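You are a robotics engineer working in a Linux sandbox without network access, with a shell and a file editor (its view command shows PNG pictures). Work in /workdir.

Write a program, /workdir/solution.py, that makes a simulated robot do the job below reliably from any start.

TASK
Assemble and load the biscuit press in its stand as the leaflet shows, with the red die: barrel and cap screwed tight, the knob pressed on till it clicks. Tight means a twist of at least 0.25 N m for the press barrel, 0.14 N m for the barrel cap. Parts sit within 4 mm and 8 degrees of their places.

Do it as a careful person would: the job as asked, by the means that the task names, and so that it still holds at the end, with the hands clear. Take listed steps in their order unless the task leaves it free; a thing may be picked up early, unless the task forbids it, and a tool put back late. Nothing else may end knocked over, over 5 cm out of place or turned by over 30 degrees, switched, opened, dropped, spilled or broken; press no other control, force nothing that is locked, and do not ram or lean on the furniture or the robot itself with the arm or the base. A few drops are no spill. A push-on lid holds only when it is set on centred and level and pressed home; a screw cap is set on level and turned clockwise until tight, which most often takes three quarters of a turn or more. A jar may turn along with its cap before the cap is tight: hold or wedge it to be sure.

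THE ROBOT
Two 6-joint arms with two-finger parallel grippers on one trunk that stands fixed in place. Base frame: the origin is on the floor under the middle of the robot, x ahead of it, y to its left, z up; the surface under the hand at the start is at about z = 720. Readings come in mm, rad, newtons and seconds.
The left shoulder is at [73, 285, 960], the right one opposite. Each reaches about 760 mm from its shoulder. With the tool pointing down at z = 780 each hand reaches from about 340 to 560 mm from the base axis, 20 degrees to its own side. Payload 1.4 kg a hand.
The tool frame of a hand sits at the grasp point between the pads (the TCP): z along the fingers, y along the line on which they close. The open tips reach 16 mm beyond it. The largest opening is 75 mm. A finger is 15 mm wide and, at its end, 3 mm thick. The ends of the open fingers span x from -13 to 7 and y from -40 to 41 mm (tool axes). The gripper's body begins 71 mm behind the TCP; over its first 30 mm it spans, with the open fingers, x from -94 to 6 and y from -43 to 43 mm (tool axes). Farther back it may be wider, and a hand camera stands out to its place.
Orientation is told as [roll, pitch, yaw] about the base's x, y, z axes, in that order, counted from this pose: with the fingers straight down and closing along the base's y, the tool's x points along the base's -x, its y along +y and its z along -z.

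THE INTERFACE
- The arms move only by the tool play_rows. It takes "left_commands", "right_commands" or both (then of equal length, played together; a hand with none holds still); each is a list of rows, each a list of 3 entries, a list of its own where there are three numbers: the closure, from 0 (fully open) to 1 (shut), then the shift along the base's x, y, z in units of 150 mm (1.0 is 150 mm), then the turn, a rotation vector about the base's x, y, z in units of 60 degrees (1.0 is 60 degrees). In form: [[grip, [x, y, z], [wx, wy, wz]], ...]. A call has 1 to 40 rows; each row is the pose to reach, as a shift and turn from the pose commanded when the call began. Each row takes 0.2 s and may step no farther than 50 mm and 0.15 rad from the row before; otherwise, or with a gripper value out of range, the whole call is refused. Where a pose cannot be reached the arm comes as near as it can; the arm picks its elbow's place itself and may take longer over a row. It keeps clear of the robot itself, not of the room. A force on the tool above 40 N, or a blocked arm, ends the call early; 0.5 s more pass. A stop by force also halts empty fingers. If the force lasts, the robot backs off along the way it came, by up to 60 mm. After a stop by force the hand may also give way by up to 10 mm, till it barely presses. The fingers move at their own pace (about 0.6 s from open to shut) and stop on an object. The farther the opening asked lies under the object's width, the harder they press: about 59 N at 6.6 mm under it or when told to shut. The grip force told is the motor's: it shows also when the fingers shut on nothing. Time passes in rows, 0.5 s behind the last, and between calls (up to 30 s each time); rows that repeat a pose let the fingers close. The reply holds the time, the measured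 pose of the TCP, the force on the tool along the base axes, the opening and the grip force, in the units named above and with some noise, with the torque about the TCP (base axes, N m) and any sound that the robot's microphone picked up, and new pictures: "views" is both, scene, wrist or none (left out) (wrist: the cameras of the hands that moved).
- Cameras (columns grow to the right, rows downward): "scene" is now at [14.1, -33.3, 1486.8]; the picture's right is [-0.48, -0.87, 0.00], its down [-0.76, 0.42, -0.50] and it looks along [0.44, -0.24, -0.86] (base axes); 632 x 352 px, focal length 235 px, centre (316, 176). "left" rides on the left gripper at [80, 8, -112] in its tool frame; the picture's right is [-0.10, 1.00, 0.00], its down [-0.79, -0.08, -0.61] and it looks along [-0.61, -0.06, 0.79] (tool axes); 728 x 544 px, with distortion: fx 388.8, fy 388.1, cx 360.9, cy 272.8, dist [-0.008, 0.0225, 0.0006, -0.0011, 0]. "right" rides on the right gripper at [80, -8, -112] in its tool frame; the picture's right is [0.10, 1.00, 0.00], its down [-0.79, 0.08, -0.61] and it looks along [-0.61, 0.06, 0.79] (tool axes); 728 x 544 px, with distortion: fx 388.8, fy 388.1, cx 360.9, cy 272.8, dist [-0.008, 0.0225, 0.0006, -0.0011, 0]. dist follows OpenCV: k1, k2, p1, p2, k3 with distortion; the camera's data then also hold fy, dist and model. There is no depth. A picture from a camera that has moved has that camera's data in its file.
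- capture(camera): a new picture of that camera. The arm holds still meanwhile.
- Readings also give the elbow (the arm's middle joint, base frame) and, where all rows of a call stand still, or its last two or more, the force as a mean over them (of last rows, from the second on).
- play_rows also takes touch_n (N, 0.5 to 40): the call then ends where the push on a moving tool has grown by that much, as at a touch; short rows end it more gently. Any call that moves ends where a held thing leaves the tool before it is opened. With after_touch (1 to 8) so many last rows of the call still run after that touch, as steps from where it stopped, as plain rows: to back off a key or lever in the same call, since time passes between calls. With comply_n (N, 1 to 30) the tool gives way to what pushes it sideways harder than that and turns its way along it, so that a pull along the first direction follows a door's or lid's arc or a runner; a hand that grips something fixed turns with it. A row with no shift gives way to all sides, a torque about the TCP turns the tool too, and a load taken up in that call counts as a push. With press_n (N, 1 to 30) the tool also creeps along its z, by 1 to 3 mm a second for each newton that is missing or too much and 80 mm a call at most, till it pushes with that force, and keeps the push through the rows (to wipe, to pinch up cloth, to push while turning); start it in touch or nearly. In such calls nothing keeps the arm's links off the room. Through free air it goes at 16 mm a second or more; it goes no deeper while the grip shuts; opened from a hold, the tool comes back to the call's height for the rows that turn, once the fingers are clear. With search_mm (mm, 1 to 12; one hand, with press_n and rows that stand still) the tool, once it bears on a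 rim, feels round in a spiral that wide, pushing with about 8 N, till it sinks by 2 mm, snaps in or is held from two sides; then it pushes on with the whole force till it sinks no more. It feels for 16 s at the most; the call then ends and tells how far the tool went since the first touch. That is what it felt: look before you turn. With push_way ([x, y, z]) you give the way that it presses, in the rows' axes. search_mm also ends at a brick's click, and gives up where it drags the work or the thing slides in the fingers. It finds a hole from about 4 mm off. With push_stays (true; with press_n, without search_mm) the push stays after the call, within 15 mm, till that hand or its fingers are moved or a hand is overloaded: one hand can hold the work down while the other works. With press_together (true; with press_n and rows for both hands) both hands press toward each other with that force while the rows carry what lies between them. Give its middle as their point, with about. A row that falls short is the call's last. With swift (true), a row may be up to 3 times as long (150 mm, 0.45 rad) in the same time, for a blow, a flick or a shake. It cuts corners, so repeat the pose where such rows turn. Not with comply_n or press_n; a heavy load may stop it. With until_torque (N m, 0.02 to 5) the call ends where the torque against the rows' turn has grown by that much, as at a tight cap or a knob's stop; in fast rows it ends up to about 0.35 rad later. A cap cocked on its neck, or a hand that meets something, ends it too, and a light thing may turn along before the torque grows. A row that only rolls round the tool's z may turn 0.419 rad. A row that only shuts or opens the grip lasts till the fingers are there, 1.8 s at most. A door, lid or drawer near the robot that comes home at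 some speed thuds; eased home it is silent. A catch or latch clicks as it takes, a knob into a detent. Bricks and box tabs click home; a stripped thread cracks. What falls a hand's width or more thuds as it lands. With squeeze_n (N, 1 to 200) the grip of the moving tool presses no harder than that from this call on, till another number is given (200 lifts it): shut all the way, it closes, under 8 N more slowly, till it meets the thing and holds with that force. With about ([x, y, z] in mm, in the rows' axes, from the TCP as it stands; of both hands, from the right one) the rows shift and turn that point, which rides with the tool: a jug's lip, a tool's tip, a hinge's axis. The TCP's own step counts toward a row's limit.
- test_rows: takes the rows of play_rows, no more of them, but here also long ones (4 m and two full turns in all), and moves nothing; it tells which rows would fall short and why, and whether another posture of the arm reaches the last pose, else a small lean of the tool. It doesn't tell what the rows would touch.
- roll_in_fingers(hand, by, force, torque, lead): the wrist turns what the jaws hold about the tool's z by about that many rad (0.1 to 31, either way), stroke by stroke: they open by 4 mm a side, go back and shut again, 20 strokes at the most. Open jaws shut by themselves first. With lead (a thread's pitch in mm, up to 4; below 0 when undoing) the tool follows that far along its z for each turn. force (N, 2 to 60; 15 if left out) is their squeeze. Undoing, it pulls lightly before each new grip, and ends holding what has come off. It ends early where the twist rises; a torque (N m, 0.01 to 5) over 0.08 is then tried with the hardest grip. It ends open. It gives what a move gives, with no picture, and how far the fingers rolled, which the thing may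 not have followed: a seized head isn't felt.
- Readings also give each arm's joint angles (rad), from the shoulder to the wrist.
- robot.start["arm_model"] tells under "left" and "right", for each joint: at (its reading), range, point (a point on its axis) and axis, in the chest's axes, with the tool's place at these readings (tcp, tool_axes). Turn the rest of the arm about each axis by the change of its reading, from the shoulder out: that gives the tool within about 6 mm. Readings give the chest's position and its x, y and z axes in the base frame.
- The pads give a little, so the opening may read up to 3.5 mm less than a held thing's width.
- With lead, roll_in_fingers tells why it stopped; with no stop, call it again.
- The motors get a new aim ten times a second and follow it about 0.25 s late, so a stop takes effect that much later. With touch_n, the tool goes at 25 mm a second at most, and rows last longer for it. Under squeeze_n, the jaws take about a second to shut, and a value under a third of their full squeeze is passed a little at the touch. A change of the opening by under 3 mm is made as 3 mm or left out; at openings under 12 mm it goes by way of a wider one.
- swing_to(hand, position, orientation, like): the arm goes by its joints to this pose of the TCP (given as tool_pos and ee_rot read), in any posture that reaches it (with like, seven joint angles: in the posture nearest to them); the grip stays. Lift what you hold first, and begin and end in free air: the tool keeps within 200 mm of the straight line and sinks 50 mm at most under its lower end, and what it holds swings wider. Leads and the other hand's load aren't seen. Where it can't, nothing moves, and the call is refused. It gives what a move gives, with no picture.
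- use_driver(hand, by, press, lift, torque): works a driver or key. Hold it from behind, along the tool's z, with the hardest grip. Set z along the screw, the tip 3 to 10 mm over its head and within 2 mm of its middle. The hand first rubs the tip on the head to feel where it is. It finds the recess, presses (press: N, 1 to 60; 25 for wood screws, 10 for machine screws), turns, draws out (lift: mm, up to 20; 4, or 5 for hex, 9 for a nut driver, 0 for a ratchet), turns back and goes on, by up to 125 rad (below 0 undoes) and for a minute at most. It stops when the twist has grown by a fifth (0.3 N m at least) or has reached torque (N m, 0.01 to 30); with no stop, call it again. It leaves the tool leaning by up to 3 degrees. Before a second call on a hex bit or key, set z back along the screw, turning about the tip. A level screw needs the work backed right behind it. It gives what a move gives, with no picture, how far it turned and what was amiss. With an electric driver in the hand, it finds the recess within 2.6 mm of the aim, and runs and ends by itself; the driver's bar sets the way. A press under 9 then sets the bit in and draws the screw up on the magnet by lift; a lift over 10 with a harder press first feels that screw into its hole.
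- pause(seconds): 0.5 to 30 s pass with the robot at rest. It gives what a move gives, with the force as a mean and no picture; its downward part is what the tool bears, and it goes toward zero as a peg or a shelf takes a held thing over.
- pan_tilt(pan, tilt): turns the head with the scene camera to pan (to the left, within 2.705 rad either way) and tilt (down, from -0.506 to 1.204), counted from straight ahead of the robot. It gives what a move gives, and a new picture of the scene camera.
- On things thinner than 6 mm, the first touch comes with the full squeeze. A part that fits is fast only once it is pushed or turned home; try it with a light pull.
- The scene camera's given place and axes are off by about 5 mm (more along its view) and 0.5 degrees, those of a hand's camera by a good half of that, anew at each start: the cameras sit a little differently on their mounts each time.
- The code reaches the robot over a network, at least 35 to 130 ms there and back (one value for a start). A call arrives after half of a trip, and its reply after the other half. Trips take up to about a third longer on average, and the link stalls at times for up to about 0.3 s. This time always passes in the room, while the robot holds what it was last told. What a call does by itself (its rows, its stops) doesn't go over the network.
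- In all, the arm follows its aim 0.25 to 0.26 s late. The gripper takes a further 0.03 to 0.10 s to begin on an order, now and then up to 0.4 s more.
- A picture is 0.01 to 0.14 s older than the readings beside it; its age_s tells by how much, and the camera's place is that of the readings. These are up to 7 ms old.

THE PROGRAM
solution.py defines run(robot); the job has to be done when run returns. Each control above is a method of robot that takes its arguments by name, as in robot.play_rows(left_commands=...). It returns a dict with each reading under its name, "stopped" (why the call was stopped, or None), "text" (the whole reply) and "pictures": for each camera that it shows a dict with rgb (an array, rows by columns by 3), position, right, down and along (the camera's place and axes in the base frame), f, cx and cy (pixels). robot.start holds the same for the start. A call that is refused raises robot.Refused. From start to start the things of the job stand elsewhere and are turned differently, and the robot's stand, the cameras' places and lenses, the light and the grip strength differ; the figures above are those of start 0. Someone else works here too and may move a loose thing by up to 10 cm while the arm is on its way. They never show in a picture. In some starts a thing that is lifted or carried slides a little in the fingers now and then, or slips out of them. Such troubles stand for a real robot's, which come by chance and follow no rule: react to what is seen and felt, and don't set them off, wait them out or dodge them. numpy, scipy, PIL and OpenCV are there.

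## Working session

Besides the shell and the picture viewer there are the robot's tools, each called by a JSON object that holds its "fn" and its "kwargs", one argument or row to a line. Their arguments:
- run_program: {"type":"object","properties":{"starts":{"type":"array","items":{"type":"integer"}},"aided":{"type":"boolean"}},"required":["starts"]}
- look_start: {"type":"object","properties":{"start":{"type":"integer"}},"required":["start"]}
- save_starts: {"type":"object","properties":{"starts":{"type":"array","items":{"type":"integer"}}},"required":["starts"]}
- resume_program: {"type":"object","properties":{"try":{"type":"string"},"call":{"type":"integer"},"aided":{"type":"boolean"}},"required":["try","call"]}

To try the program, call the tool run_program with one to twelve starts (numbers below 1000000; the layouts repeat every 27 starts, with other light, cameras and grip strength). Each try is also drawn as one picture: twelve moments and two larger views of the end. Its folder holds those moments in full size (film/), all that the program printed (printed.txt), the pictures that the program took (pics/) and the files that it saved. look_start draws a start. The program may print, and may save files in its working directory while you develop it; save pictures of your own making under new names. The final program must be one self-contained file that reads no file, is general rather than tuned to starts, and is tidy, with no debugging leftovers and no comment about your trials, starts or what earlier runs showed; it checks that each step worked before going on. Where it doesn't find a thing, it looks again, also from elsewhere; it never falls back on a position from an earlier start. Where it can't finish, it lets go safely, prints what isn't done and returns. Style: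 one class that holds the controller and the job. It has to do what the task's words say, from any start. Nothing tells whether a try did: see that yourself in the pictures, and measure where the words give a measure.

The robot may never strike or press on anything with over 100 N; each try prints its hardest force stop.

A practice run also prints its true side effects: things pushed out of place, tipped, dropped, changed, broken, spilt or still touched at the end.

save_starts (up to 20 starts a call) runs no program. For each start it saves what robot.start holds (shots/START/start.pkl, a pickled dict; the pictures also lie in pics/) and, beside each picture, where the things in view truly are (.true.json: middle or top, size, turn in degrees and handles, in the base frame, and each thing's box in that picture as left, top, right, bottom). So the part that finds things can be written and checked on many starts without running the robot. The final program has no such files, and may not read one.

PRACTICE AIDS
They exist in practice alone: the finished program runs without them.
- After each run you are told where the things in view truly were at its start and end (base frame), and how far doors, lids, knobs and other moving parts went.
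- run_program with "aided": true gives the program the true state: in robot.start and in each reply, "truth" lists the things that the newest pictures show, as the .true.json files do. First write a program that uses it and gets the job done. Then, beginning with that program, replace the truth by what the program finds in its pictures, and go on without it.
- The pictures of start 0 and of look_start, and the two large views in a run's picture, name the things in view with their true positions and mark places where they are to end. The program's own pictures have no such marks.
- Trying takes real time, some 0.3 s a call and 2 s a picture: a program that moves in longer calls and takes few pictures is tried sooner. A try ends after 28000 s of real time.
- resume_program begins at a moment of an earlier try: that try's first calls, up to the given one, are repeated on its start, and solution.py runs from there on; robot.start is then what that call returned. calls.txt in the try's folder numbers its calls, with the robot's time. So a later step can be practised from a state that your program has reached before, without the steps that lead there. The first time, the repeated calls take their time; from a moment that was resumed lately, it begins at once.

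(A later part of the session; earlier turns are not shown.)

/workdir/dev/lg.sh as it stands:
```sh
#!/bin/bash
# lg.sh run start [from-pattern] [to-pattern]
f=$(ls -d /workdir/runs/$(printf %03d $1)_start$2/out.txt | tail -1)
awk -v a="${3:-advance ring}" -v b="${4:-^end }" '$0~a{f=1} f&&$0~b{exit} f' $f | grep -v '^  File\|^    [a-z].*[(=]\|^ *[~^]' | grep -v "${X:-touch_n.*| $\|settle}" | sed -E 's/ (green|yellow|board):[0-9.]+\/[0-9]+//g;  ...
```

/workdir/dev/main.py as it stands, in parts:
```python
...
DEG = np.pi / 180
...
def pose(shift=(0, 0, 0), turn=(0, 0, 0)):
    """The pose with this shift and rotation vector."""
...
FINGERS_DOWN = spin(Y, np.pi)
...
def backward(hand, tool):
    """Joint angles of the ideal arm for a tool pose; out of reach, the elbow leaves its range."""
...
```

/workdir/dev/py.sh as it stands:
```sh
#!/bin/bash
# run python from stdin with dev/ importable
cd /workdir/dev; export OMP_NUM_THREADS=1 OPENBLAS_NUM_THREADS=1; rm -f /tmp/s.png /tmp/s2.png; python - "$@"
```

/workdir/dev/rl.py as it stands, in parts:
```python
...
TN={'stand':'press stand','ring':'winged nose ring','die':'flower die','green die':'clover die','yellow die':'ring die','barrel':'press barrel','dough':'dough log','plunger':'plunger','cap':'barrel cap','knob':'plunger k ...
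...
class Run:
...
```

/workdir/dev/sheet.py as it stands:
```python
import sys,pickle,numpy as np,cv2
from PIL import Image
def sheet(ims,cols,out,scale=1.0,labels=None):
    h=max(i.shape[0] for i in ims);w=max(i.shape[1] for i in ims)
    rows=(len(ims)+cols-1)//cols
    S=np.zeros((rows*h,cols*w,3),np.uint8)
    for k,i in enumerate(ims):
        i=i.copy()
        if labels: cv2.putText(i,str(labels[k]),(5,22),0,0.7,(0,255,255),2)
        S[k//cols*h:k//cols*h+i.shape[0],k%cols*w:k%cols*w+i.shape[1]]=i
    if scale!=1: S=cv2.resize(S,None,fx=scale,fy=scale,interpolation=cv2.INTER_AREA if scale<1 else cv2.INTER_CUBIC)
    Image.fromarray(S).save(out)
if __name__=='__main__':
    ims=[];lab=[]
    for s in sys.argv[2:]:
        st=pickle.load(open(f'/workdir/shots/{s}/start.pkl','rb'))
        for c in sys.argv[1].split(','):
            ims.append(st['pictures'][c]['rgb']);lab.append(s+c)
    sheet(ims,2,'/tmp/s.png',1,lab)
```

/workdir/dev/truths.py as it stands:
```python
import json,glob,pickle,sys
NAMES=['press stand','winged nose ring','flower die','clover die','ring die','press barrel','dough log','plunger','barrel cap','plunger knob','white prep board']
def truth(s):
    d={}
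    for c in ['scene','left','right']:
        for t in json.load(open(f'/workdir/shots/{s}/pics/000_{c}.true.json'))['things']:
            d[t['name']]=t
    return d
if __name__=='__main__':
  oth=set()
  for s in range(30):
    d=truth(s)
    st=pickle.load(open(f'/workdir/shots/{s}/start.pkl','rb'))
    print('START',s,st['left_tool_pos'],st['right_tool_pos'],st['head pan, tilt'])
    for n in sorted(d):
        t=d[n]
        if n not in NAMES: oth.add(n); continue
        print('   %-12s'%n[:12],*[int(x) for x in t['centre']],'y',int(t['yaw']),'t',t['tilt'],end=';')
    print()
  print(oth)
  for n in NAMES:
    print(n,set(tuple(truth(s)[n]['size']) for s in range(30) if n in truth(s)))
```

```bash
cd /workdir/runs/025_start18; ls; grep -n "#73[89]\|#74[0-4]" out.txt | cut -c1-330; sed -n '735,746p' calls.txt | cut -c1-400; cd /workdir/dev; W=200 ./lg.sh 25 18 'advance ring' 'advance die' | head -120
```

```text
calls.txt
film
film.png
out.txt
pics
printed.txt
solution.py
352:   #738 STOP right hand out of reach, approached as far as the arm can | bear < bear < click_on < send_home < insert < advance < advance < persist < run < body < run < _run_code < _run_module_a
353:#738 t1636 click_on right -> False 55.8s
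354:#743 t1648 set_down right knob
355:   #744 right 24 {} F [0.0, 0.8, -0.8] M [0.0, 0.08, 0.02] w 34.3 54.8 | stops so far: 1, the hardest at 54 N stopped in row 22 (right hand): the force on the tool passed its limit at 54 N (the readings are from after the stop); the commanded pose is now the measured one
356:   #744 STOP stopped in row 22 (right hand): the force on the tool passed its limit at 54 N (the readings are from after the stop); the commanded pose is now the measured one | follow < travel < set_down < advance < advance < persist < run < body < run < _run_code < _run_module_as_main
357:#744 t1653 recover stopped in row 22 (right hand): the force on the tool passed its limit at 54 N (the readings are from after the stop); the commanded pose is now the measured one
735 1631.0 s play_rows
736 1632.7 s play_rows
737 1634.5 s play_rows
738 1635.5 s play_rows
739 1637.9 s play_rows
740 1638.7 s play_rows
741 1640.3 s play_rows
742 1642.4 s play_rows
743 1647.7 s play_rows
744 1652.7 s play_rows
745 1654.7 s pause
746 1656.7 s play_rows
#24 t48 advance ring
#24 t48 plan ring -> R{hand=left cost=3.19 spots=()} 0.6s
#24 t48 pick ring R{hand=left cost=3.19 spots=()}
   #27 look left ring:0.63/1
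   #29 look left ring:0.65/2
   #31 look left ring:0.61/1
   #35 left 1 {'squeeze_n': 60} F [0.7, 1.1, -0.7] M [0.0, 0.0, 0.01] w 56.4 55.2 | 
   #37 look left ring:0.71/0
#37 t103 advance ring
#37 t103 insert left ring
   #40 look left stand:0.76/7 knob:0.80/0 dough:0.92/0 ring:0.71/0 plunger:0.63/0
   #43 look left stand:0.72/3 knob:0.82/0 ring:0.70/0 plunger:0.59/0
   #50 look left stand:0.71/3 knob:0.76/0 ring:0.66/4 plunger:0.64/0
   #55 look left stand:0.74/4 knob:0.76/1 dough:0.95/0 ring:0.68/0 plunger:0.48/0
   #59 look left stand:0.74/2 knob:0.77/0 dough:0.90/0 ring:0.64/0 plunger:0.47/0
   #66 look left stand:0.73/2 knob:0.75/1 dough:0.90/0 ring:0.68/0 plunger:0.50/0
   #73 look left stand:0.70/1 knob:0.73/0 dough:0.89/0 ring:0.63/1 plunger:0.52/0
   #80 look left stand:0.73/3 knob:0.85/0 dough:0.95/0 ring:0.66/1 plunger:0.51/0
   #87 look left stand:0.76/2 knob:0.86/0 dough:0.91/0 ring:0.71/0 plunger:0.41/0
   #94 look left stand:0.73/3 knob:0.81/0 dough:0.95/0 ring:0.70/1 plunger:0.52/0
   #101 look left stand:0.74/2 knob:0.81/0 dough:0.94/0 ring:0.65/1 plunger:0.52/0
   #106 look left stand:0.73/1 knob:0.74/0 dough:0.92/0 ring:0.61/0 plunger:0.49/0
   #113 look left stand:0.71/3 knob:0.73/1 dough:0.89/0 ring:0.70/1 plunger:0.49/0
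   #119 look left stand:0.71/1 knob:0.76/0 dough:0.94/0 ring:0.63/1 plunger:0.61/0
   #126 look left stand:0.74/2 knob:0.74/0 dough:0.86/0 ring:0.70/0 plunger:0.54/0
   #131 look left stand:0.73/1 knob:0.77/0 dough:0.86/0 ring:0.64/0 plunger:0.62/0
   #138 look left stand:0.72/2 knob:0.83/1 dough:0.87/0 ring:0.67/0 plunger:0.50/0
#138 t290 enter left ring 3.14 28 -> False 254.0s
#139 t292 set_down left ring
   #141 look left stand:0.81/2 knob:0.49/3 !barrel:0.01/0 ring:0.70/1 plunger:0.59/0
   #147 look left stand:0.82/2 knob:0.74/3 !barrel:0.00/0 ring:0.75/0 plunger:0.57/0
#147 t304 advance ring
#147 t304 locate barrel
   #150 look left stand:0.82/1 die:0.73/0 cap:0.93/0 ring:0.69/3
   #152 look left stand:0.77/7 dough:1.00/1 cap:0.92/0 ring:0.51/0
#152 t314 find barrel 2 views 0.55 -> True 4.8s
#152 t314 plan ring -> R{hand=right cost=2.07 spots=()} 0.4s
#152 t314 pick ring R{hand=right cost=2.07 spots=()}
   #155 look right stand:0.71/6 cap:0.95/5 barrel:0.72/1 ring:0.80/6
   #157 look right stand:0.66/1 barrel:0.85/1 ring:0.75/2
   #159 look right stand:0.67/4 ring:0.76/4
   #161 right 1 {'squeeze_n': 60} F [-0.4, -0.1, -0.6] M [0.01, 0.05, 0.0] w 56.4 55.0 | 
   #162 right 4 {} F [-0.3, -0.1, -0.3] M [0.01, 0.01, -0.01] w 0.0 42.3 | STOP row 4 (right hand): the held thing left the tool
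   #162 STOP STOP row 4 (right hand): the held thing left the tool | follow < lift < take < pick < fetch < advance < advance < persist < run < body < run < _run_code < _run_module_as_main
#162 t342 recover STOP row 4 (right hand): the held thing left the tool
#165 t347 advance ring
#165 t347 locate ring
   #169 look right stand:0.81/1 die:0.94/0 cap:0.87/0 barrel:0.67/0
   #171 look right stand:0.67/5 die:0.89/0 knob:0.57/1 dough:0.91/6 cap:0.92/1 barrel:0.65/5
#171 t356 find ring 2 views 0.55 -> True 3.3s
#171 t356 plan ring -> R{hand=right cost=2.16 spots=()} 0.3s
#171 t356 pick ring R{hand=right cost=2.16 spots=()}
   #173 look right stand:0.87/2 die:0.90/3 cap:0.92/1 barrel:0.49/0 ring:0.71/1
   #175 look right stand:0.83/3 cap:0.93/1 ring:0.83/4
   #177 look right stand:0.89/1 cap:1.00/0 ring:0.79/1
   #180 right 1 {'squeeze_n': 60} F [0.3, -0.6, 0.1] M [0.0, 0.0, -0.01] w 56.4 55.0 | 
   #182 look right stand:0.86/4 cap:0.90/1 barrel:0.73/0 ring:0.87/0
#182 t382 advance ring
#182 t382 insert right ring
   #184 look right stand:0.60/1 cap:0.96/2 barrel:0.78/1 ring:0.84/0
   #187 look right stand:0.51/1 cap:0.96/0 barrel:0.80/0 ring:0.76/0
   #194 look right stand:0.57/1 cap:0.91/2 barrel:0.76/1 ring:0.75/0
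   #201 look right stand:0.61/3 cap:0.95/1 barrel:0.88/0 ring:0.75/0
   #207 look right stand:0.57/1 cap:0.95/1 barrel:0.71/0 ring:0.79/0
   #214 look right stand:0.55/6 cap:1.00/0 barrel:0.92/1 ring:0.77/0
   #221 look right stand:0.58/3 cap:0.93/2 barrel:0.75/0 ring:0.75/0
   #228 look right stand:0.56/5 ring:0.75/0
   #235 look right stand:0.58/2 cap:0.98/1 barrel:0.66/0 ring:0.74/12
   #242 look right stand:0.56/2 cap:0.97/0 ring:0.73/0
   #249 look right stand:0.55/3 cap:0.95/1 ring:0.68/0
   #254 look right stand:0.56/7 cap:0.94/1 ring:0.74/0
   #261 look right stand:0.58/2 cap:0.95/1 ring:0.71/0
   #268 look right stand:0.58/2 cap:0.94/1 ring:0.70/0
   #275 look right stand:0.58/6 cap:0.94/2 ring:0.72/0
   #280 look right stand:0.48/2 cap:0.98/1 barrel:0.84/1 ring:0.70/0
   #287 look right stand:0.57/2 cap:0.98/1 barrel:0.72/0 ring:0.73/0
#287 t574 enter right ring 3.14 28 -> False 255.5s
#288 t576 set_down right ring
   #290 look right stand:1.00/4 die:0.91/1 cap:0.88/1 ring:0.80/3
   #297 look right stand:0.98/7 die:0.90/9 cap:0.95/2 barrel:0.42/0 ring:0.70/1
#297 t593 advance ring
#297 t593 plan ring -> R{hand=right cost=2.09 spots=()} 0.3s
#297 t593 pick ring R{hand=right cost=2.09 spots=()}
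   #300 look right stand:0.94/1 ring:0.73/4
   #302 look right stand:0.84/2 ring:0.75/1
   #304 look right stand:0.76/1 ring:0.81/1
   #308 right 1 {'squeeze_n': 60} F [0.5, 0.2, 0.3] M [0.01, 0.03, 0.0] w 56.4 54.8 | 
   #310 look right stand:0.85/1 ring:0.79/1
#310 t622 advance ring
#310 t622 insert right ring
   #312 look right stand:0.80/2 die:0.91/4 cap:0.91/6 barrel:0.75/1 ring:0.82/0
   #315 look right stand:0.84/4 die:0.97/4 cap:0.93/4 barrel:0.80/1 ring:0.72/0
#318 t642 enter right ring 0.00 28 -> True 8.4s
#322 t647 check_seat right ring 16 0.00
   #323 look right stand:0.80/2 die:0.88/3 cap:0.95/0 barrel:0.60/0 ring:0.79/0
#323 t648 advance ring
   in_place ring True xy [0.3 0. ] h 16.2 lean 0.1 st[478 -75 744 y-120 t0] ri[478 -74 758 y-119 t0]
```

```bash
cd /workdir/runs; grep -H "enter .* ring" */out.txt | sed 's/\/out.txt//' | cut -c1-110; grep -H "in_place ring" */out.txt | sed 's/\/out.txt//' | cut -c1-140 | tail -40; cat /workdir/dev/src/2_models.py | sed -n 60,183p
```

```text
015_start26:#44 t117 enter right ring 0.00 28 -> True 17.0s
015_start3:#43 t106 enter right ring 0.00 28 -> True 9.0s
015_start6:#45 t118 enter right ring 0.00 28 -> True 13.7s
015_start8:#318 t590 enter left ring 3.14 28 -> True 6.7s
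017_start10:#44 t121 enter left ring 0.00 28 -> True 7.1s
017_start26:#41 t102 enter right ring 3.14 28 -> True 5.4s
017_start3:#47 t111 enter right ring 0.00 28 -> True 17.3s
017_start6:#67 t149 enter right ring 0.00 28 -> True 63.1s
020_start13:#44 t118 enter left ring 0.00 28 -> True 11.9s
020_start26:#83 t178 enter right ring 3.14 28 -> True 105.2s
020_start3:#46 t110 enter right ring 0.00 28 -> True 15.2s
020_start5:#79 t186 enter right ring 0.00 28 -> True 79.0s
020_start8:#45 t116 enter left ring 0.00 28 -> True 12.3s
024_start0:#45 t132 enter right ring 0.00 28 -> True 16.3s
024_start10:#70 t150 enter left ring 0.00 28 -> True 28.5s
024_start15:#52 t114 enter left ring 0.00 28 -> True 33.1s
024_start17:#52 t115 enter left ring 3.14 28 -> True 32.1s
024_start22:#53 t117 enter left ring 3.14 28 -> True 34.2s
024_start6:#47 t100 enter right ring 0.00 28 -> True 16.6s
025_start1:#106 t328 enter right ring 0.00 28 -> True 7.5s
025_start10:#74 t187 enter left ring 3.14 28 -> True 32.4s
025_start15:#55 t143 enter left ring 0.00 28 -> True 35.2s
025_start17:#73 t182 enter left ring 3.14 28 -> True 26.7s
025_start18:#138 t290 enter left ring 3.14 28 -> False 254.0s
025_start18:#287 t574 enter right ring 3.14 28 -> False 255.5s
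025_start18:#318 t642 enter right ring 0.00 28 -> True 8.4s
025_start19:#67 t167 enter left ring 0.00 28 -> True 13.1s
025_start5:#136 t296 enter right ring 0.00 28 -> False 247.8s
025_start5:#177 t385 enter left ring 3.14 28 -> True 32.1s
025_start6:#45 t121 enter right ring 0.00 28 -> True 11.1s
015_start26:   in_place ring True xy [-0.7 -0.1] h 16.9 lean 0.2
015_start3:   in_place ring True xy [0.2 0.6] h 16.2 lean 0.7
015_start6:   in_place ring True xy [-0.2 -0.2] h 17.0 lean 0.3
015_start8:   in_place ring True xy [-0.1  0.1] h 16.2 lean 0.5
017_start10:   in_place ring True xy [ 0.2 -0.1] h 15.9 lean 0.3 st[370 -17 744 y-30 t0] ri[370 -17 758 y-30 t0]
017_start26:   in_place ring True xy [-0.6  0.2] h 16.9 lean 0.2 st[542 -115 744 y155 t0] ri[542 -115 758 y-26 t0]
017_start3:   in_place ring True xy [0.3 0.2] h 16.1 lean 0.4 st[419 -108 744 y-92 t0] ri[420 -108 758 y-92 t0]
017_start6:   in_place ring True xy [-0.3 -0.1] h 16.6 lean 0.2 st[637 -131 744 y-167 t0] ri[637 -131 758 y13 t0]
020_start13:   in_place ring True xy [ 0.1 -0. ] h 15.6 lean 0.3 st[325 -65 744 y-51 t0] ri[325 -65 758 y130 t0]
020_start26:   in_place ring True xy [-0.8  0.1] h 17.0 lean 0.3 st[542 -115 744 y155 t0] ri[542 -115 758 y-26 t0]
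020_start3:   in_place ring True xy [0.2 0.3] h 16.6 lean 0.6 st[419 -108 744 y-92 t0] ri[420 -108 758 y-92 t0]
020_start5:   in_place ring True xy [-0.1 -0.6] h 16.0 lean 0.4 st[450 0 744 y-105 t0] ri[450 0 758 y-105 t0]
020_start8:   in_place ring True xy [0.  0.2] h 16.2 lean 0.5 st[369 11 744 y-163 t0] ri[369 11 758 y17 t0]
024_start0:   in_place ring True xy [0.2 0.3] h 16.0 lean 0.4 st[442 -84 744 y-93 t0] ri[442 -84 758 y87 t0]
024_start10:   in_place ring True xy [-0.   0.1] h 16.0 lean 0.3 st[370 -17 744 y-30 t0] ri[370 -17 758 y-30 t0]
024_start15:   in_place ring True xy [ 0.2 -0.4] h 15.4 lean 0.3 st[398 63 744 y-116 t0] ri[398 64 758 y-116 t0]
024_start17:   in_place ring True xy [0.2 0.2] h 16.1 lean 0.5 st[502 87 744 y-72 t0] ri[502 87 758 y108 t0]
024_start22:   in_place ring True xy [-0.1  0.1] h 15.9 lean 0.6 st[501 74 744 y120 t0] ri[501 74 758 y120 t0]
024_start6:   in_place ring True xy [-0.3  0. ] h 16.6 lean 0.1 st[637 -131 744 y-167 t0] ri[637 -131 758 y14 t0]
025_start1:   in_place ring True xy [ 0.1 -0.4] h 16.4 lean 0.3 st[296 -8 744 y-167 t0] ri[296 -8 758 y12 t0]
025_start10:   in_place ring True xy [-0.2  0.1] h 15.9 lean 0.4 st[370 -17 744 y-30 t0] ri[370 -17 758 y-30 t0]
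025_start15:   in_place ring True xy [-0.1 -0.3] h 15.6 lean 0.4 st[398 63 744 y-116 t0] ri[398 64 758 y-117 t0]
025_start17:   in_place ring True xy [0.2 0.1] h 15.8 lean 0.5 st[502 87 744 y-72 t0] ri[502 87 758 y109 t0]
025_start18:   in_place ring True xy [0.3 0. ] h 16.2 lean 0.1 st[478 -75 744 y-120 t0] ri[478 -74 758 y-119 t0]
025_start19:   in_place ring True xy [0.4 0.2] h 15.4 lean 0.2 st[481 103 744 y-125 t0] ri[481 104 758 y-124 t0]
025_start5:   in_place ring True xy [-0.1  0.2] h 16.0 lean 0.2 st[450 0 744 y-105 t0] ri[450 1 758 y75 t0]
025_start6:   in_place ring True xy [-0.2 -0.1] h 16.5 lean 0.1 st[637 -131 744 y-167 t0] ri[637 -131 758 y14 t0]
    inner, outer = (along(outline(rectangle(-360 - d, 360 + d, -140 - d, 140 + d), 0), 50)[0] for d in (-14, 12))
    return model(lines=outline(top, -0.9), hulls=[prism(top, -10, -0.9)], step=6,
                 tints=[("pale", inner), ("dim", outer)])


def stand_model():
    base = rectangle(-74.15, 74.15, -54.4, 54.4)
    block = np.array([(47.8, 4.9), (47.8, 33.7), (10, 33.7), (34.6, 4.9)])
    blocks = [block * signs for signs in product((1, -1), repeat=2)]
    lines = outline(base, 0.5) + outline(base, 15.5)
    lines += [side for corners in blocks for z in (16.55, 28) for side in outline(corners, z)]
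    return model(lines=lines, hulls=[prism(base, 0, 15.5)] + [prism(b, 16.55, 28) for b in blocks], step=3,
                 tints=[("dim", np.array(list(product((-65, -30, 30, 65), (-45, -18, 18, 45), (15,)))))])


def ring_model():
    wings = [rectangle(side * 28.5, side * 43.6, -3.7, 3.7) for side in (1, -1)]
    lines = [side for wing in wings for z in (0.3, 15.8) for side in outline(wing, z)[:3]]
    lines += [((*corner, 0.3), (*corner, 15.8)) for wing in wings for corner in wing[1:3]]
    return model(circles=[(28.62, 24.3), (26.33, 24.3), (28.7, 0.3), (18, 5), (25.4, 5)], lines=2 * lines,
                 walls=[(29, 1, 23)], tubes=[(26.3, 28.6, 0.3, 24.3), (18, 28, 0.3, 5)],
                 hulls=[prism(wing, 0.3, 15.8) for wing in wings],
                 tints=[("steel", rings((27, 12), (20, 3)))], rests=(0, 90, 180),
                 lookalikes=spin(Z, np.arange(15, 180, 15) * DEG))


def die_model(colour):
    return model(circles=[(23.93, 7.9), (23.68, 0.75)], walls=[(24, 2, 6)], tubes=[(0, 23.7, 0, 7.9)],
                 tints=[(colour, rings((20, 6), (4, 8)))])


MODELS = {
    "board": board_model(),
    "stand": stand_model(),
    "green die": die_model("green"),
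    "yellow die": die_model("yellow"),
    "die": die_model("red"),
    "knob": model(circles=[(17.5, 25.8), (17.7, 16.2), (11.5, 0.3)], walls=[(17.8, 17, 24), (11.7, 1, 14)],
                  tubes=[(0, 17.5, 16.2, 25.8), (0, 11.5, 0, 16.2), (0, 10, 25.8, 28.5)],
                  tints=[("red", rings((14, 21), (7, 8)))], rests=(0, 70, 90, 180), side=70),
    "dough": model(circles=[(18.6, 69.6), (19.4, 1.2)], walls=[(20, 3, 67)], tubes=[(0, 18.6, 0, 69.6), (0, 19.9, 4, 66)],
                   tints=[("yellow", rings((14, 8), (14, 35), (12, 67), count=6))], rests=(0, 90)),
    "cap": model(circles=[(28.9, 18.7), (28.7, 0.2), (6.9, 19)], walls=[(28.9, 2, 17)],
                 tubes=[(0, 28.7, 0.2, 18.7)], tints=[("dark", rings((24, 5), (20, 15)))], rests=(0, 90, 180)),
    "barrel": model(circles=[(24.47, 0), (24.47, 99.7), (21.5, 0), (21.5, 99.7), (26.8, 44.9), (26.8, 74.9)],
                    walls=[(24.6, 3, 43), (24.6, 77, 97), (27, 47, 73)],
                    tubes=[(21.5, 24.47, 0, 99.7), (21.5, 26.8, 44.9, 74.9)],
                    tints=[("dark", rings((27, 53), (27, 61), (27, 69), count=18)[np.arange(54) % 18 < 2])], rests=(90, 0, 180),
                    lookalikes=pose(np.outer((100, 120), Z), np.pi * X)),
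    "ring": ring_model(),
    "plunger": model(circles=[(20.26, 12.1), (20.5, 0.3), (3, 66.3)], walls=[(20.7, 1, 11), (4.9, 14, 62)],
                     tubes=[(0, 20.26, 0.3, 12.1), (0, 4.9, 12.1, 63), (0, 3, 63, 66.3)],
                     tints=[("steel", rings((16, 8), (1, 45)))], rests=(0, 106), side=106),
}

# The counters behind and to the right of the work table, and what stands on them, in the board's frame.
SURROUNDINGS = model(hulls=[prism(rectangle(-900, 900, 235, 900), -300, 145),
                            prism(rectangle(-900, 900, 285, 900), 0, 420),
                            prism(rectangle(397, 900, -120, 900), 100, 145),
                            prism(rectangle(410, 900, -120, 900), -300, 145),
                            prism(rectangle(460, 900, -120, 900), 0, 220)])

# The robot's own table and, round the z axis, the foot of an arm.
TRUNK = model(hulls=[prism(rectangle(-200, 165, -445, 445), 760, 866)])
ARM_FOOT = model(tubes=[(0, 62, -100, 52)], circles=[(62, 0)])


def squeezed(shape, axis, width):
    """A soft, round shape that is pressed to this width along an axis of its frame."""
    factor = width / (2 * shape.walls[0][0])
    press = np.eye(3) - (1 - factor) * np.outer(axis, axis)
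    return Record(**{**vars(shape), "points": shape.points @ press, "tangents": shape.tangents @ press,
                     "walls": np.array(shape.walls) * (factor, 1, 1),
                     "tubes": np.array(shape.tubes) * (1, factor, 1, 1)})


def finger_model(width):
    """The fingers' edges as their own camera sees them."""
    chains = np.array([[(5.9, 2.6, 16.3), (6.1, 7.4, -11.5), (6.35, 23.2, -50)],
                       [(5, 0, 15.9), (-8.2, 0, 14.8), (-44, 1.6, -28.4)]]) + (0, width / 2, 0)
    return model(lines=[chain[i:i + 2] * (1, side, 1) for chain in chains for i in (0, 1) for side in (1, -1)])


@cache
def hand_model(width):
    """The solid of a gripper with its wrist and its camera, in the tool frame."""
    wrist, camera = product((-86, -2), (-42, 42), (-208, -101)), product((-2, 101), (-22, 22), (-135, -101))
    return model(hulls=finger_hulls(width) + [list(wrist), list(camera)])


def distance(shape, points):
    """Lower bound of the distance from points (in the shape's frame) to its solid; negative inside."""
    out = np.full(points.shape[:-1], np.inf)
    radius, z = np.hypot(points[..., 0], points[..., 1]), points[..., 2]
    for _, outer, z0, z1 in shape.tubes:
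        out = np.minimum(out, np.maximum(radius - outer, np.maximum(z0 - z, z - z1)))
    for planes in shape.planes:
        out = np.minimum(out, (points @ planes[:, :3].T + planes[:, 3]).max(-1))
    return out


def eased(gap, bonus):
    """A gap that counts as wider by up to the bonus, as long as it is a gap."""
    return gap + np.clip(1.5 * gap, 0, bonus)


def hidden(shape, points, eye, skin=0.25):
    """Which of the points the shape hides from the eye; all in the shape's frame."""
    rays, out = eye - points, np.zeros(len(points), bool)
    a = (rays[:, :2] ** 2).sum(1) + 1e-12
    b, c = (points[:, :2] * rays[:, :2]).sum(1), (points[:, :2] ** 2).sum(1)
    with np.errstate(all="ignore"):
        for inner, outer, z0, z1 in shape.tubes:
            ends = (np.array([[z0 + skin], [z1 - skin]]) - points[:, 2]) / rays[:, 2]
            first, last = np.maximum(ends.min(0), 0), np.minimum(ends.max(0), 1)
            t = np.array([first, last, np.clip(-b / a, first, last)])
            radius = np.sqrt(a * t * t + 2 * b * t + c)
            out |= (first < last) & (radius[2] < outer - skin) & (radius.max(0) > inner + skin * (inner > 0))
        for planes in shape.planes:
            rate = rays @ planes[:, :3].T
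            t = -(points @ planes[:, :3].T + planes[:, 3] + skin) / rate
            out |= np.where(rate < 0, t, 0).max(1).clip(0) < np.where(rate >= 0, t, 1).min(1).clip(None, 1)
    return out
```

```bash
cd /workdir/dev; W=170 ./lg.sh 25 5 'advance ring' 'advance die' | head -50; ./py.sh <<'E'
from rl import *
r=Run(25,5)
def T(n,name):
    for x in r.calls[n][2].get('truth',[]):
        if x['name']==TN[name]: return x
for n in range(30,180):
    a,s=T(n,'ring'),T(n,'stand')
    if a and s and (n<75 or n>160): print(n,r.calls[n][0],len(r.calls[n][1].get('right_commands',r.calls[n][1].get('left_commands',[]))),np.array(a['centre'])-s['centre'],a['yaw'],s['yaw'],a['tilt'], r.calls[n][2]['right_wrist_force'])
print(T(60,'ring'))
E
```

```text
#24 t47 advance ring
#24 t47 plan ring -> R{hand=right cost=4.61 spots=()} 1.0s
#24 t47 pick ring R{hand=right cost=4.61 spots=()}
   #26 look right die:0.93/0 ring:0.67/0
   #28 look right die:0.93/2 ring:0.67/2
   #30 look right die:0.91/1 ring:0.77/2
   #32 right 1 {'squeeze_n': 60} F [-0.5, -1.3, 0.4] M [0.05, 0.03, -0.02] w 56.4 55.7 | 
   #34 look right die:0.89/0 ring:0.74/1
#34 t99 advance ring
#34 t99 insert right ring
   #37 look right stand:0.81/5 knob:0.87/0 dough:0.90/1 ring:0.81/1 plunger:0.70/0
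   #40 look right stand:0.71/2 knob:0.76/1 dough:0.74/0 ring:0.75/7 plunger:0.63/0
   #47 look right stand:0.70/3 knob:0.74/1 dough:0.84/1 ring:0.73/0 plunger:0.62/0
   #54 look right stand:0.71/1 knob:0.76/0 dough:0.84/0 ring:0.73/0 plunger:0.65/0
   #61 look right stand:0.70/1 knob:0.78/0 dough:0.84/0 ring:0.74/1 plunger:0.61/0
   #67 look right stand:0.68/2 knob:0.74/0 dough:0.90/0 ring:0.72/4 plunger:0.66/0
   #74 look right stand:0.68/2 knob:0.73/0 dough:0.82/0 ring:0.83/6 plunger:0.68/0
   #80 look right stand:0.69/1 knob:0.68/0 dough:0.81/0 ring:0.79/0 plunger:0.67/0
   #86 look right stand:0.71/2 knob:0.68/0 dough:0.79/0 ring:0.84/0 plunger:0.66/0
   #90 look right stand:0.68/10 knob:0.60/5 dough:0.79/3 ring:0.81/0 plunger:0.61/1
   #96 look right stand:0.69/1 knob:0.71/0 dough:0.76/0 ring:0.83/0 plunger:0.67/0
   #103 look right stand:0.69/1 knob:0.73/0 dough:0.82/0 ring:0.79/0 plunger:0.65/0
   #110 look right stand:0.68/2 knob:0.71/1 dough:0.80/0 ring:0.83/0 plunger:0.62/0
   #117 look right stand:0.69/2 knob:0.70/0 dough:0.79/1 ring:0.71/5 plunger:0.59/0
   #124 look right stand:0.67/2 knob:0.76/0 dough:0.86/0 ring:0.67/0 plunger:0.63/0
   #131 look right stand:0.75/7 knob:0.43/0 dough:0.87/10 ring:0.73/1 plunger:0.67/2
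   #136 look right stand:0.70/1 knob:0.75/0 dough:0.87/0 ring:0.71/0 plunger:0.68/0
#136 t296 enter right ring 0.00 28 -> False 247.8s
#137 t298 set_down right ring
   #140 look right stand:1.00/6 die:0.86/1 ring:0.73/4
   #146 look right die:0.88/0 barrel:0.64/0 ring:0.66/2
#146 t321 advance ring
#146 t321 plan ring -> R{hand=left cost=2.10 spots=()} 0.4s
#146 t321 pick ring R{hand=left cost=2.10 spots=()}
   #149 look left stand:0.61/1 knob:0.44/1 cap:0.88/0 ring:0.58/5
   #151 look left stand:0.53/2 ring:0.65/2
   #153 look left stand:0.48/1 ring:0.69/3
   #156 left 1 {'squeeze_n': 60} F [-0.7, 0.0, -0.7] M [0.0, 0.02, -0.01] w 56.7 56.1 | 
   #158 look left stand:0.58/4 cap:0.62/0 ring:0.82/1
#158 t350 advance ring
#158 t350 insert left ring
   #160 look left stand:0.58/7 knob:0.78/2 cap:0.94/3 ring:0.68/1
   #163 look left stand:0.48/1 knob:0.88/2 cap:0.96/0 ring:0.70/0
   #169 look left stand:0.54/3 knob:0.82/1 cap:0.92/0 ring:0.75/0
   #173 look left stand:0.52/3 knob:0.89/1 cap:0.95/0 ring:0.73/0
#177 t385 enter left ring 3.14 28 -> True 32.1s
#181 t390 check_seat left ring 16 3.14
   #182 look left stand:0.56/11 knob:0.92/2 !dough:0.29/0 cap:0.90/1 ring:0.77/0 !plunger:0.19/0
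#182 t391 advance ring
   in_place ring True xy [-0.1  0.2] h 16.0 lean 0.2 st[450 0 744 y-105 t0] ri[450 1 758 y75 t0]
30 play_rows 1 [-182.  139.   -3.] 87.0 -105.0 20 [0.0, -0.5, -0.1]
31 play_rows 9 [-182.  139.   -3.] 87.0 -105.0 20 [-0.1, 0.0, 0.5]
32 play_rows 1 [-183.  138.   -3.] 87.0 -105.0 19 [-0.5, -1.3, 0.4]
33 play_rows 4 [-184.  136.   20.] 87.0 -105.0 19 [0.7, 0.5, -1.6]
34 play_rows 1 [-184.  136.   20.] 87.0 -105.0 19 [-0.2, 0.6, -0.6]
35 play_rows 40 [-78.  29.  72.] -58.0 -105.0 29 [0.3, -0.2, -0.6]
36 play_rows 21 [-4.  4. 58.] -103.0 -105.0 2 [0.9, -0.1, 0.0]
37 play_rows 1 [-4.  4. 58.] -103.0 -105.0 2 [0.5, 0.6, -0.3]
38 play_rows 9 [-1.  1. 32.] -104.0 -105.0 1 [-0.3, -1.8, -0.8]
39 play_rows 9 [ 0.  0. 30.] -104.0 -105.0 1 [-0.5, -0.8, -0.1]
40 play_rows 1 [ 0.  0. 30.] -104.0 -105.0 1 [-0.4, -1.1, -0.5]
41 play_rows 9 [-2.  1. 30.] -104.0 -105.0 2 [0.5, 2.0, -1.1]
42 play_rows 9 [-2.  3. 31.] -104.0 -105.0 2 [3.7, 5.4, -1.8]
43 play_rows 9 [-2.  0. 30.] -104.0 -105.0 2 [-4.3, -6.3, 0.0]
44 play_rows 9 [ 0.  3. 34.] -104.0 -105.0 2 [0.2, 0.3, 0.3]
45 play_rows 6 [-1.  1. 26.] -104.0 -105.0 2 [1.7, 2.8, 1.3]
46 play_rows 2 [-2.  0. 29.] -104.0 -105.0 2 [-0.2, -0.9, -1.3]
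47 play_rows 1 [-1.  1. 30.] -104.0 -105.0 2 [0.3, 0.1, -1.8]
48 play_rows 9 [-1.  2. 33.] -104.0 -105.0 2 [0.9, -0.4, -0.4]
49 play_rows 9 [-3.  1. 30.] -104.0 -105.0 2 [-0.7, -1.2, -0.2]
50 play_rows 9 [-3.  2. 32.] -104.0 -105.0 2 [-0.1, 0.7, -0.7]
51 play_rows 9 [-2.  2. 31.] -104.0 -105.0 2 [0.1, 0.1, -0.7]
52 play_rows 5 [-2.  4. 27.] -104.0 -105.0 2 [-0.3, -0.6, 1.0]
53 play_rows 2 [-1.  4. 32.] -104.0 -105.0 2 [1.5, 0.6, -1.2]
54 play_rows 1 [-1.  4. 32.] -104.0 -105.0 2 [0.7, 2.0, -1.2]
55 play_rows 9 [-1.  2. 33.] -105.0 -105.0 2 [-1.0, -2.1, -1.3]
56 play_rows 9 [-1.  1. 31.] -104.0 -105.0 2 [-2.2, -6.0, -0.2]
57 play_rows 9 [ 0.  3. 33.] -104.0 -105.0 2 [0.9, 0.1, -1.0]
58 play_rows 9 [ 0.  2. 32.] -104.0 -105.0 2 [-0.6, -0.1, -0.7]
59 play_rows 5 [-1.  1. 26.] -104.0 -105.0 2 [0.5, 0.1, 2.0]
60 play_rows 3 [-1.  2. 30.] -104.0 -105.0 2 [-0.1, 0.9, -1.7]
61 play_rows 1 [-1.  2. 30.] -104.0 -105.0 2 [0.4, 1.1, -0.9]
62 play_rows 9 [ 1.  3. 32.] -105.0 -105.0 2 [-0.8, 0.5, -0.6]
63 play_rows 9 [-2.  0. 29.] -105.0 -105.0 2 [-2.0, -1.7, -2.5]
64 play_rows 9 [ 0.  2. 32.] -105.0 -105.0 2 [0.1, -1.0, 0.4]
65 play_rows 5 [ 0.  2. 27.] -104.0 -105.0 2 [-1.9, -1.6, 1.1]
66 play_rows 2 [-2.  1. 28.] -104.0 -105.0 2 [0.2, 1.3, -1.5]
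67 play_rows 1 [-2.  1. 28.] -104.0 -105.0 2 [0.6, 1.0, -2.0]
68 play_rows 9 [-3.  4. 32.] -104.0 -105.0 2 [-1.3, -1.7, -0.6]
69 play_rows 9 [-3.  4. 33.] -104.0 -105.0 1 [1.3, 0.0, -0.9]
70 play_rows 9 [-3.  4. 34.] -104.0 -105.0 1 [0.3, 1.0, -1.6]
71 play_rows 9 [-2.  3. 33.] -105.0 -105.0 2 [-0.5, -1.3, -0.7]
72 play_rows 5 [-4.  1. 27.] -104.0 -105.0 2 [0.1, 2.1, 2.5]
73 play_rows 2 [-2.  3. 33.] -104.0 -105.0 2 [-1.5, -2.1, -0.5]
74 play_rows 1 [-2.  3. 33.] -104.0 -105.0 2 [-1.3, -0.6, -0.9]
161 play_rows 9 [ 1.  1. 32.] 75.0 -105.0 0 [-0.3, -0.4, 0.7]
162 play_rows 9 [ 0.  2. 30.] 75.0 -105.0 0 [-0.2, 0.0, -0.2]
163 play_rows 1 [ 0.  2. 30.] 75.0 -105.0 0 [0.1, 0.1, 0.1]
164 play_rows 9 [-1.  0. 29.] 75.0 -105.0 1 [1.4, 0.2, 0.5]
165 play_rows 9 [ 0.  0. 28.] 75.0 -105.0 0 [1.2, -0.1, -0.1]
166 play_rows 9 [ 0. -1. 31.] 75.0 -105.0 1 [0.5, -0.4, 0.2]
167 play_rows 5 [ 0. -1. 26.] 75.0 -105.0 1 [-0.3, 0.7, -0.7]
168 play_rows 2 [ 0. -1. 31.] 75.0 -105.0 1 [0.7, -0.2, -0.8]
169 play_rows 1 [ 0. -1. 31.] 75.0 -105.0 1 [0.1, 0.2, -0.1]
170 play_rows 9 [-1. -1. 29.] 75.0 -105.0 0 [0.0, 0.2, -0.4]
171 play_rows 5 [-1.  0. 26.] 75.0 -105.0 0 [0.4, -1.2, -0.6]
172 play_rows 2 [-1.  0. 30.] 75.0 -105.0 0 [0.5, -0.2, 0.9]
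173 play_rows 1 [-1.  0. 30.] 75.0 -105.0 0 [0.7, -0.8, 0.0]
174 play_rows 9 [ 1.  0. 31.] 75.0 -105.0 1 [0.3, -0.4, 0.1]
175 play_rows 9 [ 1.  1. 31.] 75.0 -105.0 0 [0.5, -0.6, -0.3]
176 play_rows 9 [ 0.  1. 31.] 75.0 -105.0 1 [-0.2, 0.3, 0.3]
177 play_rows 5 [ 0.  0. 23.] 75.0 -105.0 1 [-0.3, 1.0, -0.2]
178 play_rows 4 [ 0.  1. 15.] 75.0 -105.0 1 [0.2, 0.5, 0.5]
179 play_rows 1 [ 0.  1. 15.] 75.0 -105.0 1 [0.5, 0.2, -0.3]
{'name': 'winged nose ring', 'centre': [449.0, 2.0, 774.0], 'size': [88.0, 58.0, 24.0], 'yaw': -104.0, 'tilt': 2, 'foot_top_z': [761.0, 788.0]}
```

```bash
cd /workdir/dev; ./py.sh <<'E'
from rl import *
np.set_printoptions(precision=2,suppress=True,linewidth=220)
def cmds(r,hand,lo,hi):
    # reconstruct the commanded poses from a snapshot
    k=[x for x in r.snaps if x[1]<=lo][-1]; n0=k[1]; c=k[3]['command'][hand]
    for n in range(n0+1,hi):
        name,a,rep=r.calls[n]
        rows=a.get(hand+'_commands')
        if rows:
            ps=[]
            for g,s,t in rows:
                p=pose(turn=np.array(t)*60*DEG)@c; p[:3,3]=c[:3,3]+np.array(s)*150; ps.append(p)
            c=ps[-1]
            yield n,np.array(ps),rep
r=Run(25,5)
for n,ps,rep in cmds(r,'right',37,75):
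    rd=pose(rep['right_tool_pos'],Rotation.from_euler('xyz',rep['right_ee_rot']).as_rotvec())@FINGERS_DOWN
    jc,jm=backward('right',ps[-1]),backward('right',rd)
    print(n,len(ps),'t%.2f'%rep['t'],'cmd',jc/DEG,'err',(jm-jc)/DEG,rep['right_wrist_force'])
print()
for n,ps,rep in cmds(r,'left',160,178):
    rd=pose(rep['left_tool_pos'],Rotation.from_euler('xyz',rep['left_ee_rot']).as_rotvec())@FINGERS_DOWN
    jc,jm=backward('left',ps[-1]),backward('left',rd)
    print(n,len(ps),'t%.2f'%rep['t'],'cmd',jc/DEG,'err',(jm-jc)/DEG,rep['left_wrist_force'])
E
```

```text
38 9 t116.40 cmd [ 48.25  58.62  62.31  59.7  -41.66 -95.07] err [ 0.01  0.05  0.14 -0.01  0.36 -0.01] [-0.3, -1.8, -0.8]
39 9 t118.80 cmd [ 48.23  58.66  62.15  59.79 -41.86 -95.03] err [ 0.02  0.39 -0.04  0.11  0.29 -0.19] [-0.5, -0.8, -0.1]
40 1 t119.60 cmd [ 48.23  58.66  62.15  59.79 -41.86 -95.03] err [ 0.03  0.49 -0.25  0.33  0.29 -0.35] [-0.4, -1.1, -0.5]
41 9 t122.20 cmd [ 49.35  59.72  60.95  61.44 -44.08 -97.25] err [0.02 0.32 0.13 0.02 0.21 0.  ] [0.5, 2.0, -1.1]
42 9 t124.80 cmd [ 49.34  59.69  60.86  61.48 -44.05 -97.32] err [ 0.17  0.32 -0.09 -0.13  0.33 -0.13] [3.7, 5.4, -1.8]
43 9 t127.30 cmd [ 49.26  59.68  60.96  61.59 -44.11 -97.26] err [ 0.14  0.32  0.33 -0.04  0.31 -0.17] [-4.3, -6.3, 0.0]
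44 9 t129.70 cmd [ 49.23  59.67  60.75  61.58 -44.12 -97.22] err [ 0.06  0.32 -0.4   0.23  0.34 -0.25] [0.2, 0.3, 0.3]
45 6 t131.50 cmd [ 49.34  60.93  61.88  59.77 -44.15 -97.16] err [ 0.15 -0.6  -0.24  0.71  0.19 -0.23] [1.7, 2.8, 1.3]
46 2 t132.50 cmd [ 49.34  59.25  60.82  61.75 -44.01 -97.12] err [ 0.05  0.94  0.28 -0.08  0.12 -0.35] [-0.2, -0.9, -1.3]
47 1 t133.20 cmd [ 49.34  59.25  60.82  61.75 -44.01 -97.12] err [-0.01  0.84  0.15 -0.13  0.08 -0.23] [0.3, 0.1, -1.8]
48 9 t135.80 cmd [ 49.41  59.58  61.13  61.45 -44.21 -97.04] err [-0.08  0.15 -0.17 -0.04  0.42  0.25] [0.9, -0.4, -0.4]
49 9 t138.20 cmd [ 49.51  59.68  61.13  61.55 -44.27 -97.32] err [ 0.01  0.47 -0.11  0.18  0.24 -0.39] [-0.7, -1.2, -0.2]
50 9 t140.60 cmd [ 49.49  59.53  61.1   61.45 -44.18 -97.04] err [ 0.03  0.33 -0.07  0.22  0.31 -0.16] [-0.1, 0.7, -0.7]
51 9 t142.90 cmd [ 49.48  59.55  61.06  61.39 -44.19 -97.07] err [ 0.05  0.35  0.21 -0.22  0.13  0.11] [0.1, 0.1, -0.7]
52 5 t144.60 cmd [ 49.54  60.89  61.21  60.09 -44.02 -97.44] err [ 0.04 -0.46  0.03  0.35  0.14  0.2 ] [-0.3, -0.6, 1.0]
53 2 t145.60 cmd [ 49.45  59.13  60.6   61.96 -44.1  -97.26] err [-0.01  0.83  0.11 -0.63  0.21  0.2 ] [1.5, 0.6, -1.2]
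54 1 t146.30 cmd [ 49.45  59.13  60.6   61.96 -44.1  -97.26] err [ 0.01  0.92 -0.03 -0.45  0.23  0.15] [0.7, 2.0, -1.2]
55 9 t148.90 cmd [ 49.39  59.91  60.32  62.08 -44.27 -97.78] err [ 0.08  0.6  -0.75  0.68  0.33 -0.11] [-1.0, -2.1, -1.3]
56 9 t151.30 cmd [ 49.37  59.76  60.82  61.64 -44.35 -97.72] err [ 0.13  0.42  0.02  0.29  0.3  -0.31] [-2.2, -6.0, -0.2]
57 9 t153.70 cmd [ 49.33  59.8   60.56  61.69 -44.36 -97.58] err [-0.    0.36 -0.42  0.29  0.36 -0.15] [0.9, 0.1, -1.0]
58 9 t156.10 cmd [ 49.39  59.86  60.72  61.72 -44.4  -97.61] err [ 0.05  0.23  0.01 -0.07  0.31 -0.08] [-0.6, -0.1, -0.7]
59 5 t157.60 cmd [ 49.48  61.04  61.59  60.15 -44.37 -97.79] err [ 0.01 -0.28 -0.65  0.96  0.2  -0.12] [0.5, 0.1, 2.0]
60 3 t158.80 cmd [ 49.42  59.54  60.24  62.27 -44.32 -97.61] err [-0.07  1.   -0.12 -0.12  0.27 -0.21] [-0.1, 0.9, -1.7]
61 1 t159.70 cmd [ 49.42  59.54  60.24  62.27 -44.32 -97.61] err [-0.06  1.02 -0.17 -0.09  0.27 -0.23] [0.4, 1.1, -0.9]
62 9 t162.20 cmd [ 49.25  59.62  61.12  61.28 -44.21 -97.82] err [ 0.05  0.4  -0.52  0.27  0.29 -0.06] [-0.8, 0.5, -0.6]
63 9 t164.60 cmd [ 49.24  59.56  61.36  61.16 -44.19 -97.86] err [-0.07  0.42  0.07  0.14  0.35 -0.11] [-2.0, -1.7, -2.5]
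64 9 t167.00 cmd [ 49.31  59.52  61.1   61.2  -44.22 -97.84] err [-0.    0.41 -0.09  0.12  0.32  0.01] [0.1, -1.0, 0.4]
65 5 t168.50 cmd [ 49.45  60.72  61.99  59.57 -44.2  -98.1 ] err [ 0.04 -0.36 -0.38  0.65  0.1   0.11] [-1.9, -1.6, 1.1]
66 2 t169.50 cmd [ 49.5   58.96  61.09  61.51 -44.01 -98.1 ] err [-0.03  1.06  0.4  -0.46  0.02  0.16] [0.2, 1.3, -1.5]
67 1 t170.30 cmd [ 49.5   58.96  61.09  61.51 -44.01 -98.1 ] err [-0.02  1.08  0.36 -0.43  0.02  0.15] [0.6, 1.0, -2.0]
68 9 t172.90 cmd [ 49.63  60.32  59.42  63.15 -44.11 -97.89] err [ 0.02  0.5  -0.28  0.21  0.28 -0.23] [-1.3, -1.7, -0.6]
69 9 t175.20 cmd [ 49.61  60.26  59.54  63.11 -44.08 -97.77] err [-0.01  0.39 -0.27  0.11  0.36 -0.1 ] [1.3, 0.0, -0.9]
70 9 t177.60 cmd [ 49.62  60.3   59.57  63.15 -44.12 -97.8 ] err [ 0.06  0.11 -0.12 -0.08  0.38  0.08] [0.3, 1.0, -1.6]
71 9 t180.00 cmd [ 49.59  60.48  59.5   63.28 -44.15 -97.92] err [-0.01  0.32 -0.4   0.17  0.27 -0.24] [-0.5, -1.3, -0.7]
72 5 t181.60 cmd [ 49.65  61.58  60.63  61.51 -44.04 -97.88] err [-0.02 -0.64 -0.34  0.64  0.06 -0.  ] [0.1, 2.1, 2.5]
73 2 t182.50 cmd [ 49.34  60.47  59.06  63.57 -43.93 -97.58] err [ 0.1   0.48 -0.14  0.   -0.13  0.04] [-1.5, -2.1, -0.5]
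74 1 t183.30 cmd [ 49.34  60.47  59.06  63.57 -43.93 -97.58] err [ 0.11  0.43 -0.06 -0.12 -0.15  0.06] [-1.3, -0.6, -0.9]

161 9 t356.30 cmd [-38.75  56.76  61.17  49.38  -6.09 -20.93] err [-0.    0.23 -0.1   0.04  0.11  0.22] [2.1, -1.9, -0.2]
162 9 t358.70 cmd [-38.77  56.66  61.26  49.36  -6.18 -21.07] err [-0.09  0.33  0.26 -0.11  0.04 -0.18] [0.4, 0.2, -1.3]
163 1 t359.50 cmd [-38.77  56.66  61.26  49.36  -6.18 -21.07] err [-0.12  0.27  0.35 -0.19  0.15 -0.14] [0.1, 0.9, -0.8]
164 9 t362.00 cmd [-38.92  56.97  61.01  49.24  -6.18 -20.83] err [-0.01  0.24  0.28 -0.01 -0.12 -0.12] [1.0, -0.9, -1.3]
165 9 t364.40 cmd [-38.94  56.99  60.93  49.2   -6.08 -20.8 ] err [-0.06  0.44  0.17 -0.11  0.09 -0.18] [1.4, -0.4, -0.7]
166 9 t366.80 cmd [-38.93  56.87  60.96  49.25  -6.17 -20.74] err [ 0.1   0.26  0.17 -0.   -0.2  -0.13] [-0.6, 0.0, 0.4]
167 5 t368.40 cmd [-39.03  58.09  61.97  47.42  -5.95 -20.75] err [ 0.04 -0.65 -0.08  0.66 -0.33 -0.06] [0.3, -0.6, 0.4]
168 2 t369.30 cmd [-39.07  56.59  60.69  49.54  -5.91 -20.82] err [ 0.01  0.59  0.09  0.02 -0.32  0.02] [-0.3, 0.7, -1.8]
169 1 t370.10 cmd [-39.07  56.59  60.69  49.54  -5.91 -20.82] err [ 0.01  0.62  0.06  0.02 -0.32  0.01] [-1.1, -0.1, -1.1]
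170 9 t372.70 cmd [-39.04  56.75  61.21  49.09  -6.06 -20.95] err [-0.05  0.33  0.2  -0.09  0.06 -0.1 ] [1.8, -0.6, -0.2]
171 5 t374.20 cmd [-38.9   57.87  62.24  47.32  -6.22 -21.  ] err [-0.2  -0.44 -0.39  0.99  0.32 -0.05] [-1.2, -0.2, 2.9]
172 2 t375.20 cmd [-38.86  56.31  60.92  49.45  -6.38 -21.  ] err [-0.13  0.8   0.27 -0.03  0.14 -0.11] [-0.9, 0.9, -1.2]
173 1 t376.00 cmd [-38.86  56.31  60.92  49.45  -6.38 -21.  ] err [-0.12  0.81  0.21  0.    0.14 -0.12] [0.5, 0.5, -1.3]
174 9 t378.60 cmd [-38.82  56.77  61.09  49.24  -6.27 -20.99] err [-0.    0.27  0.13 -0.08  0.   -0.26] [0.0, 0.9, -0.4]
175 9 t381.00 cmd [-38.83  56.8   61.13  49.25  -6.28 -20.9 ] err [ 0.02  0.37 -0.24  0.25  0.12 -0.16] [0.1, 1.3, 0.0]
176 9 t383.30 cmd [-38.84  56.76  61.36  49.06  -6.35 -20.93] err [-0.03  0.26  0.03  0.02  0.06 -0.06] [-0.2, -0.3, -1.1]
177 5 t384.90 cmd [-38.8   58.    62.17  47.37  -6.34 -21.06] err [-0.09 -0.43 -0.06  0.38  0.03  0.09] [2.5, -0.5, -0.2]
```

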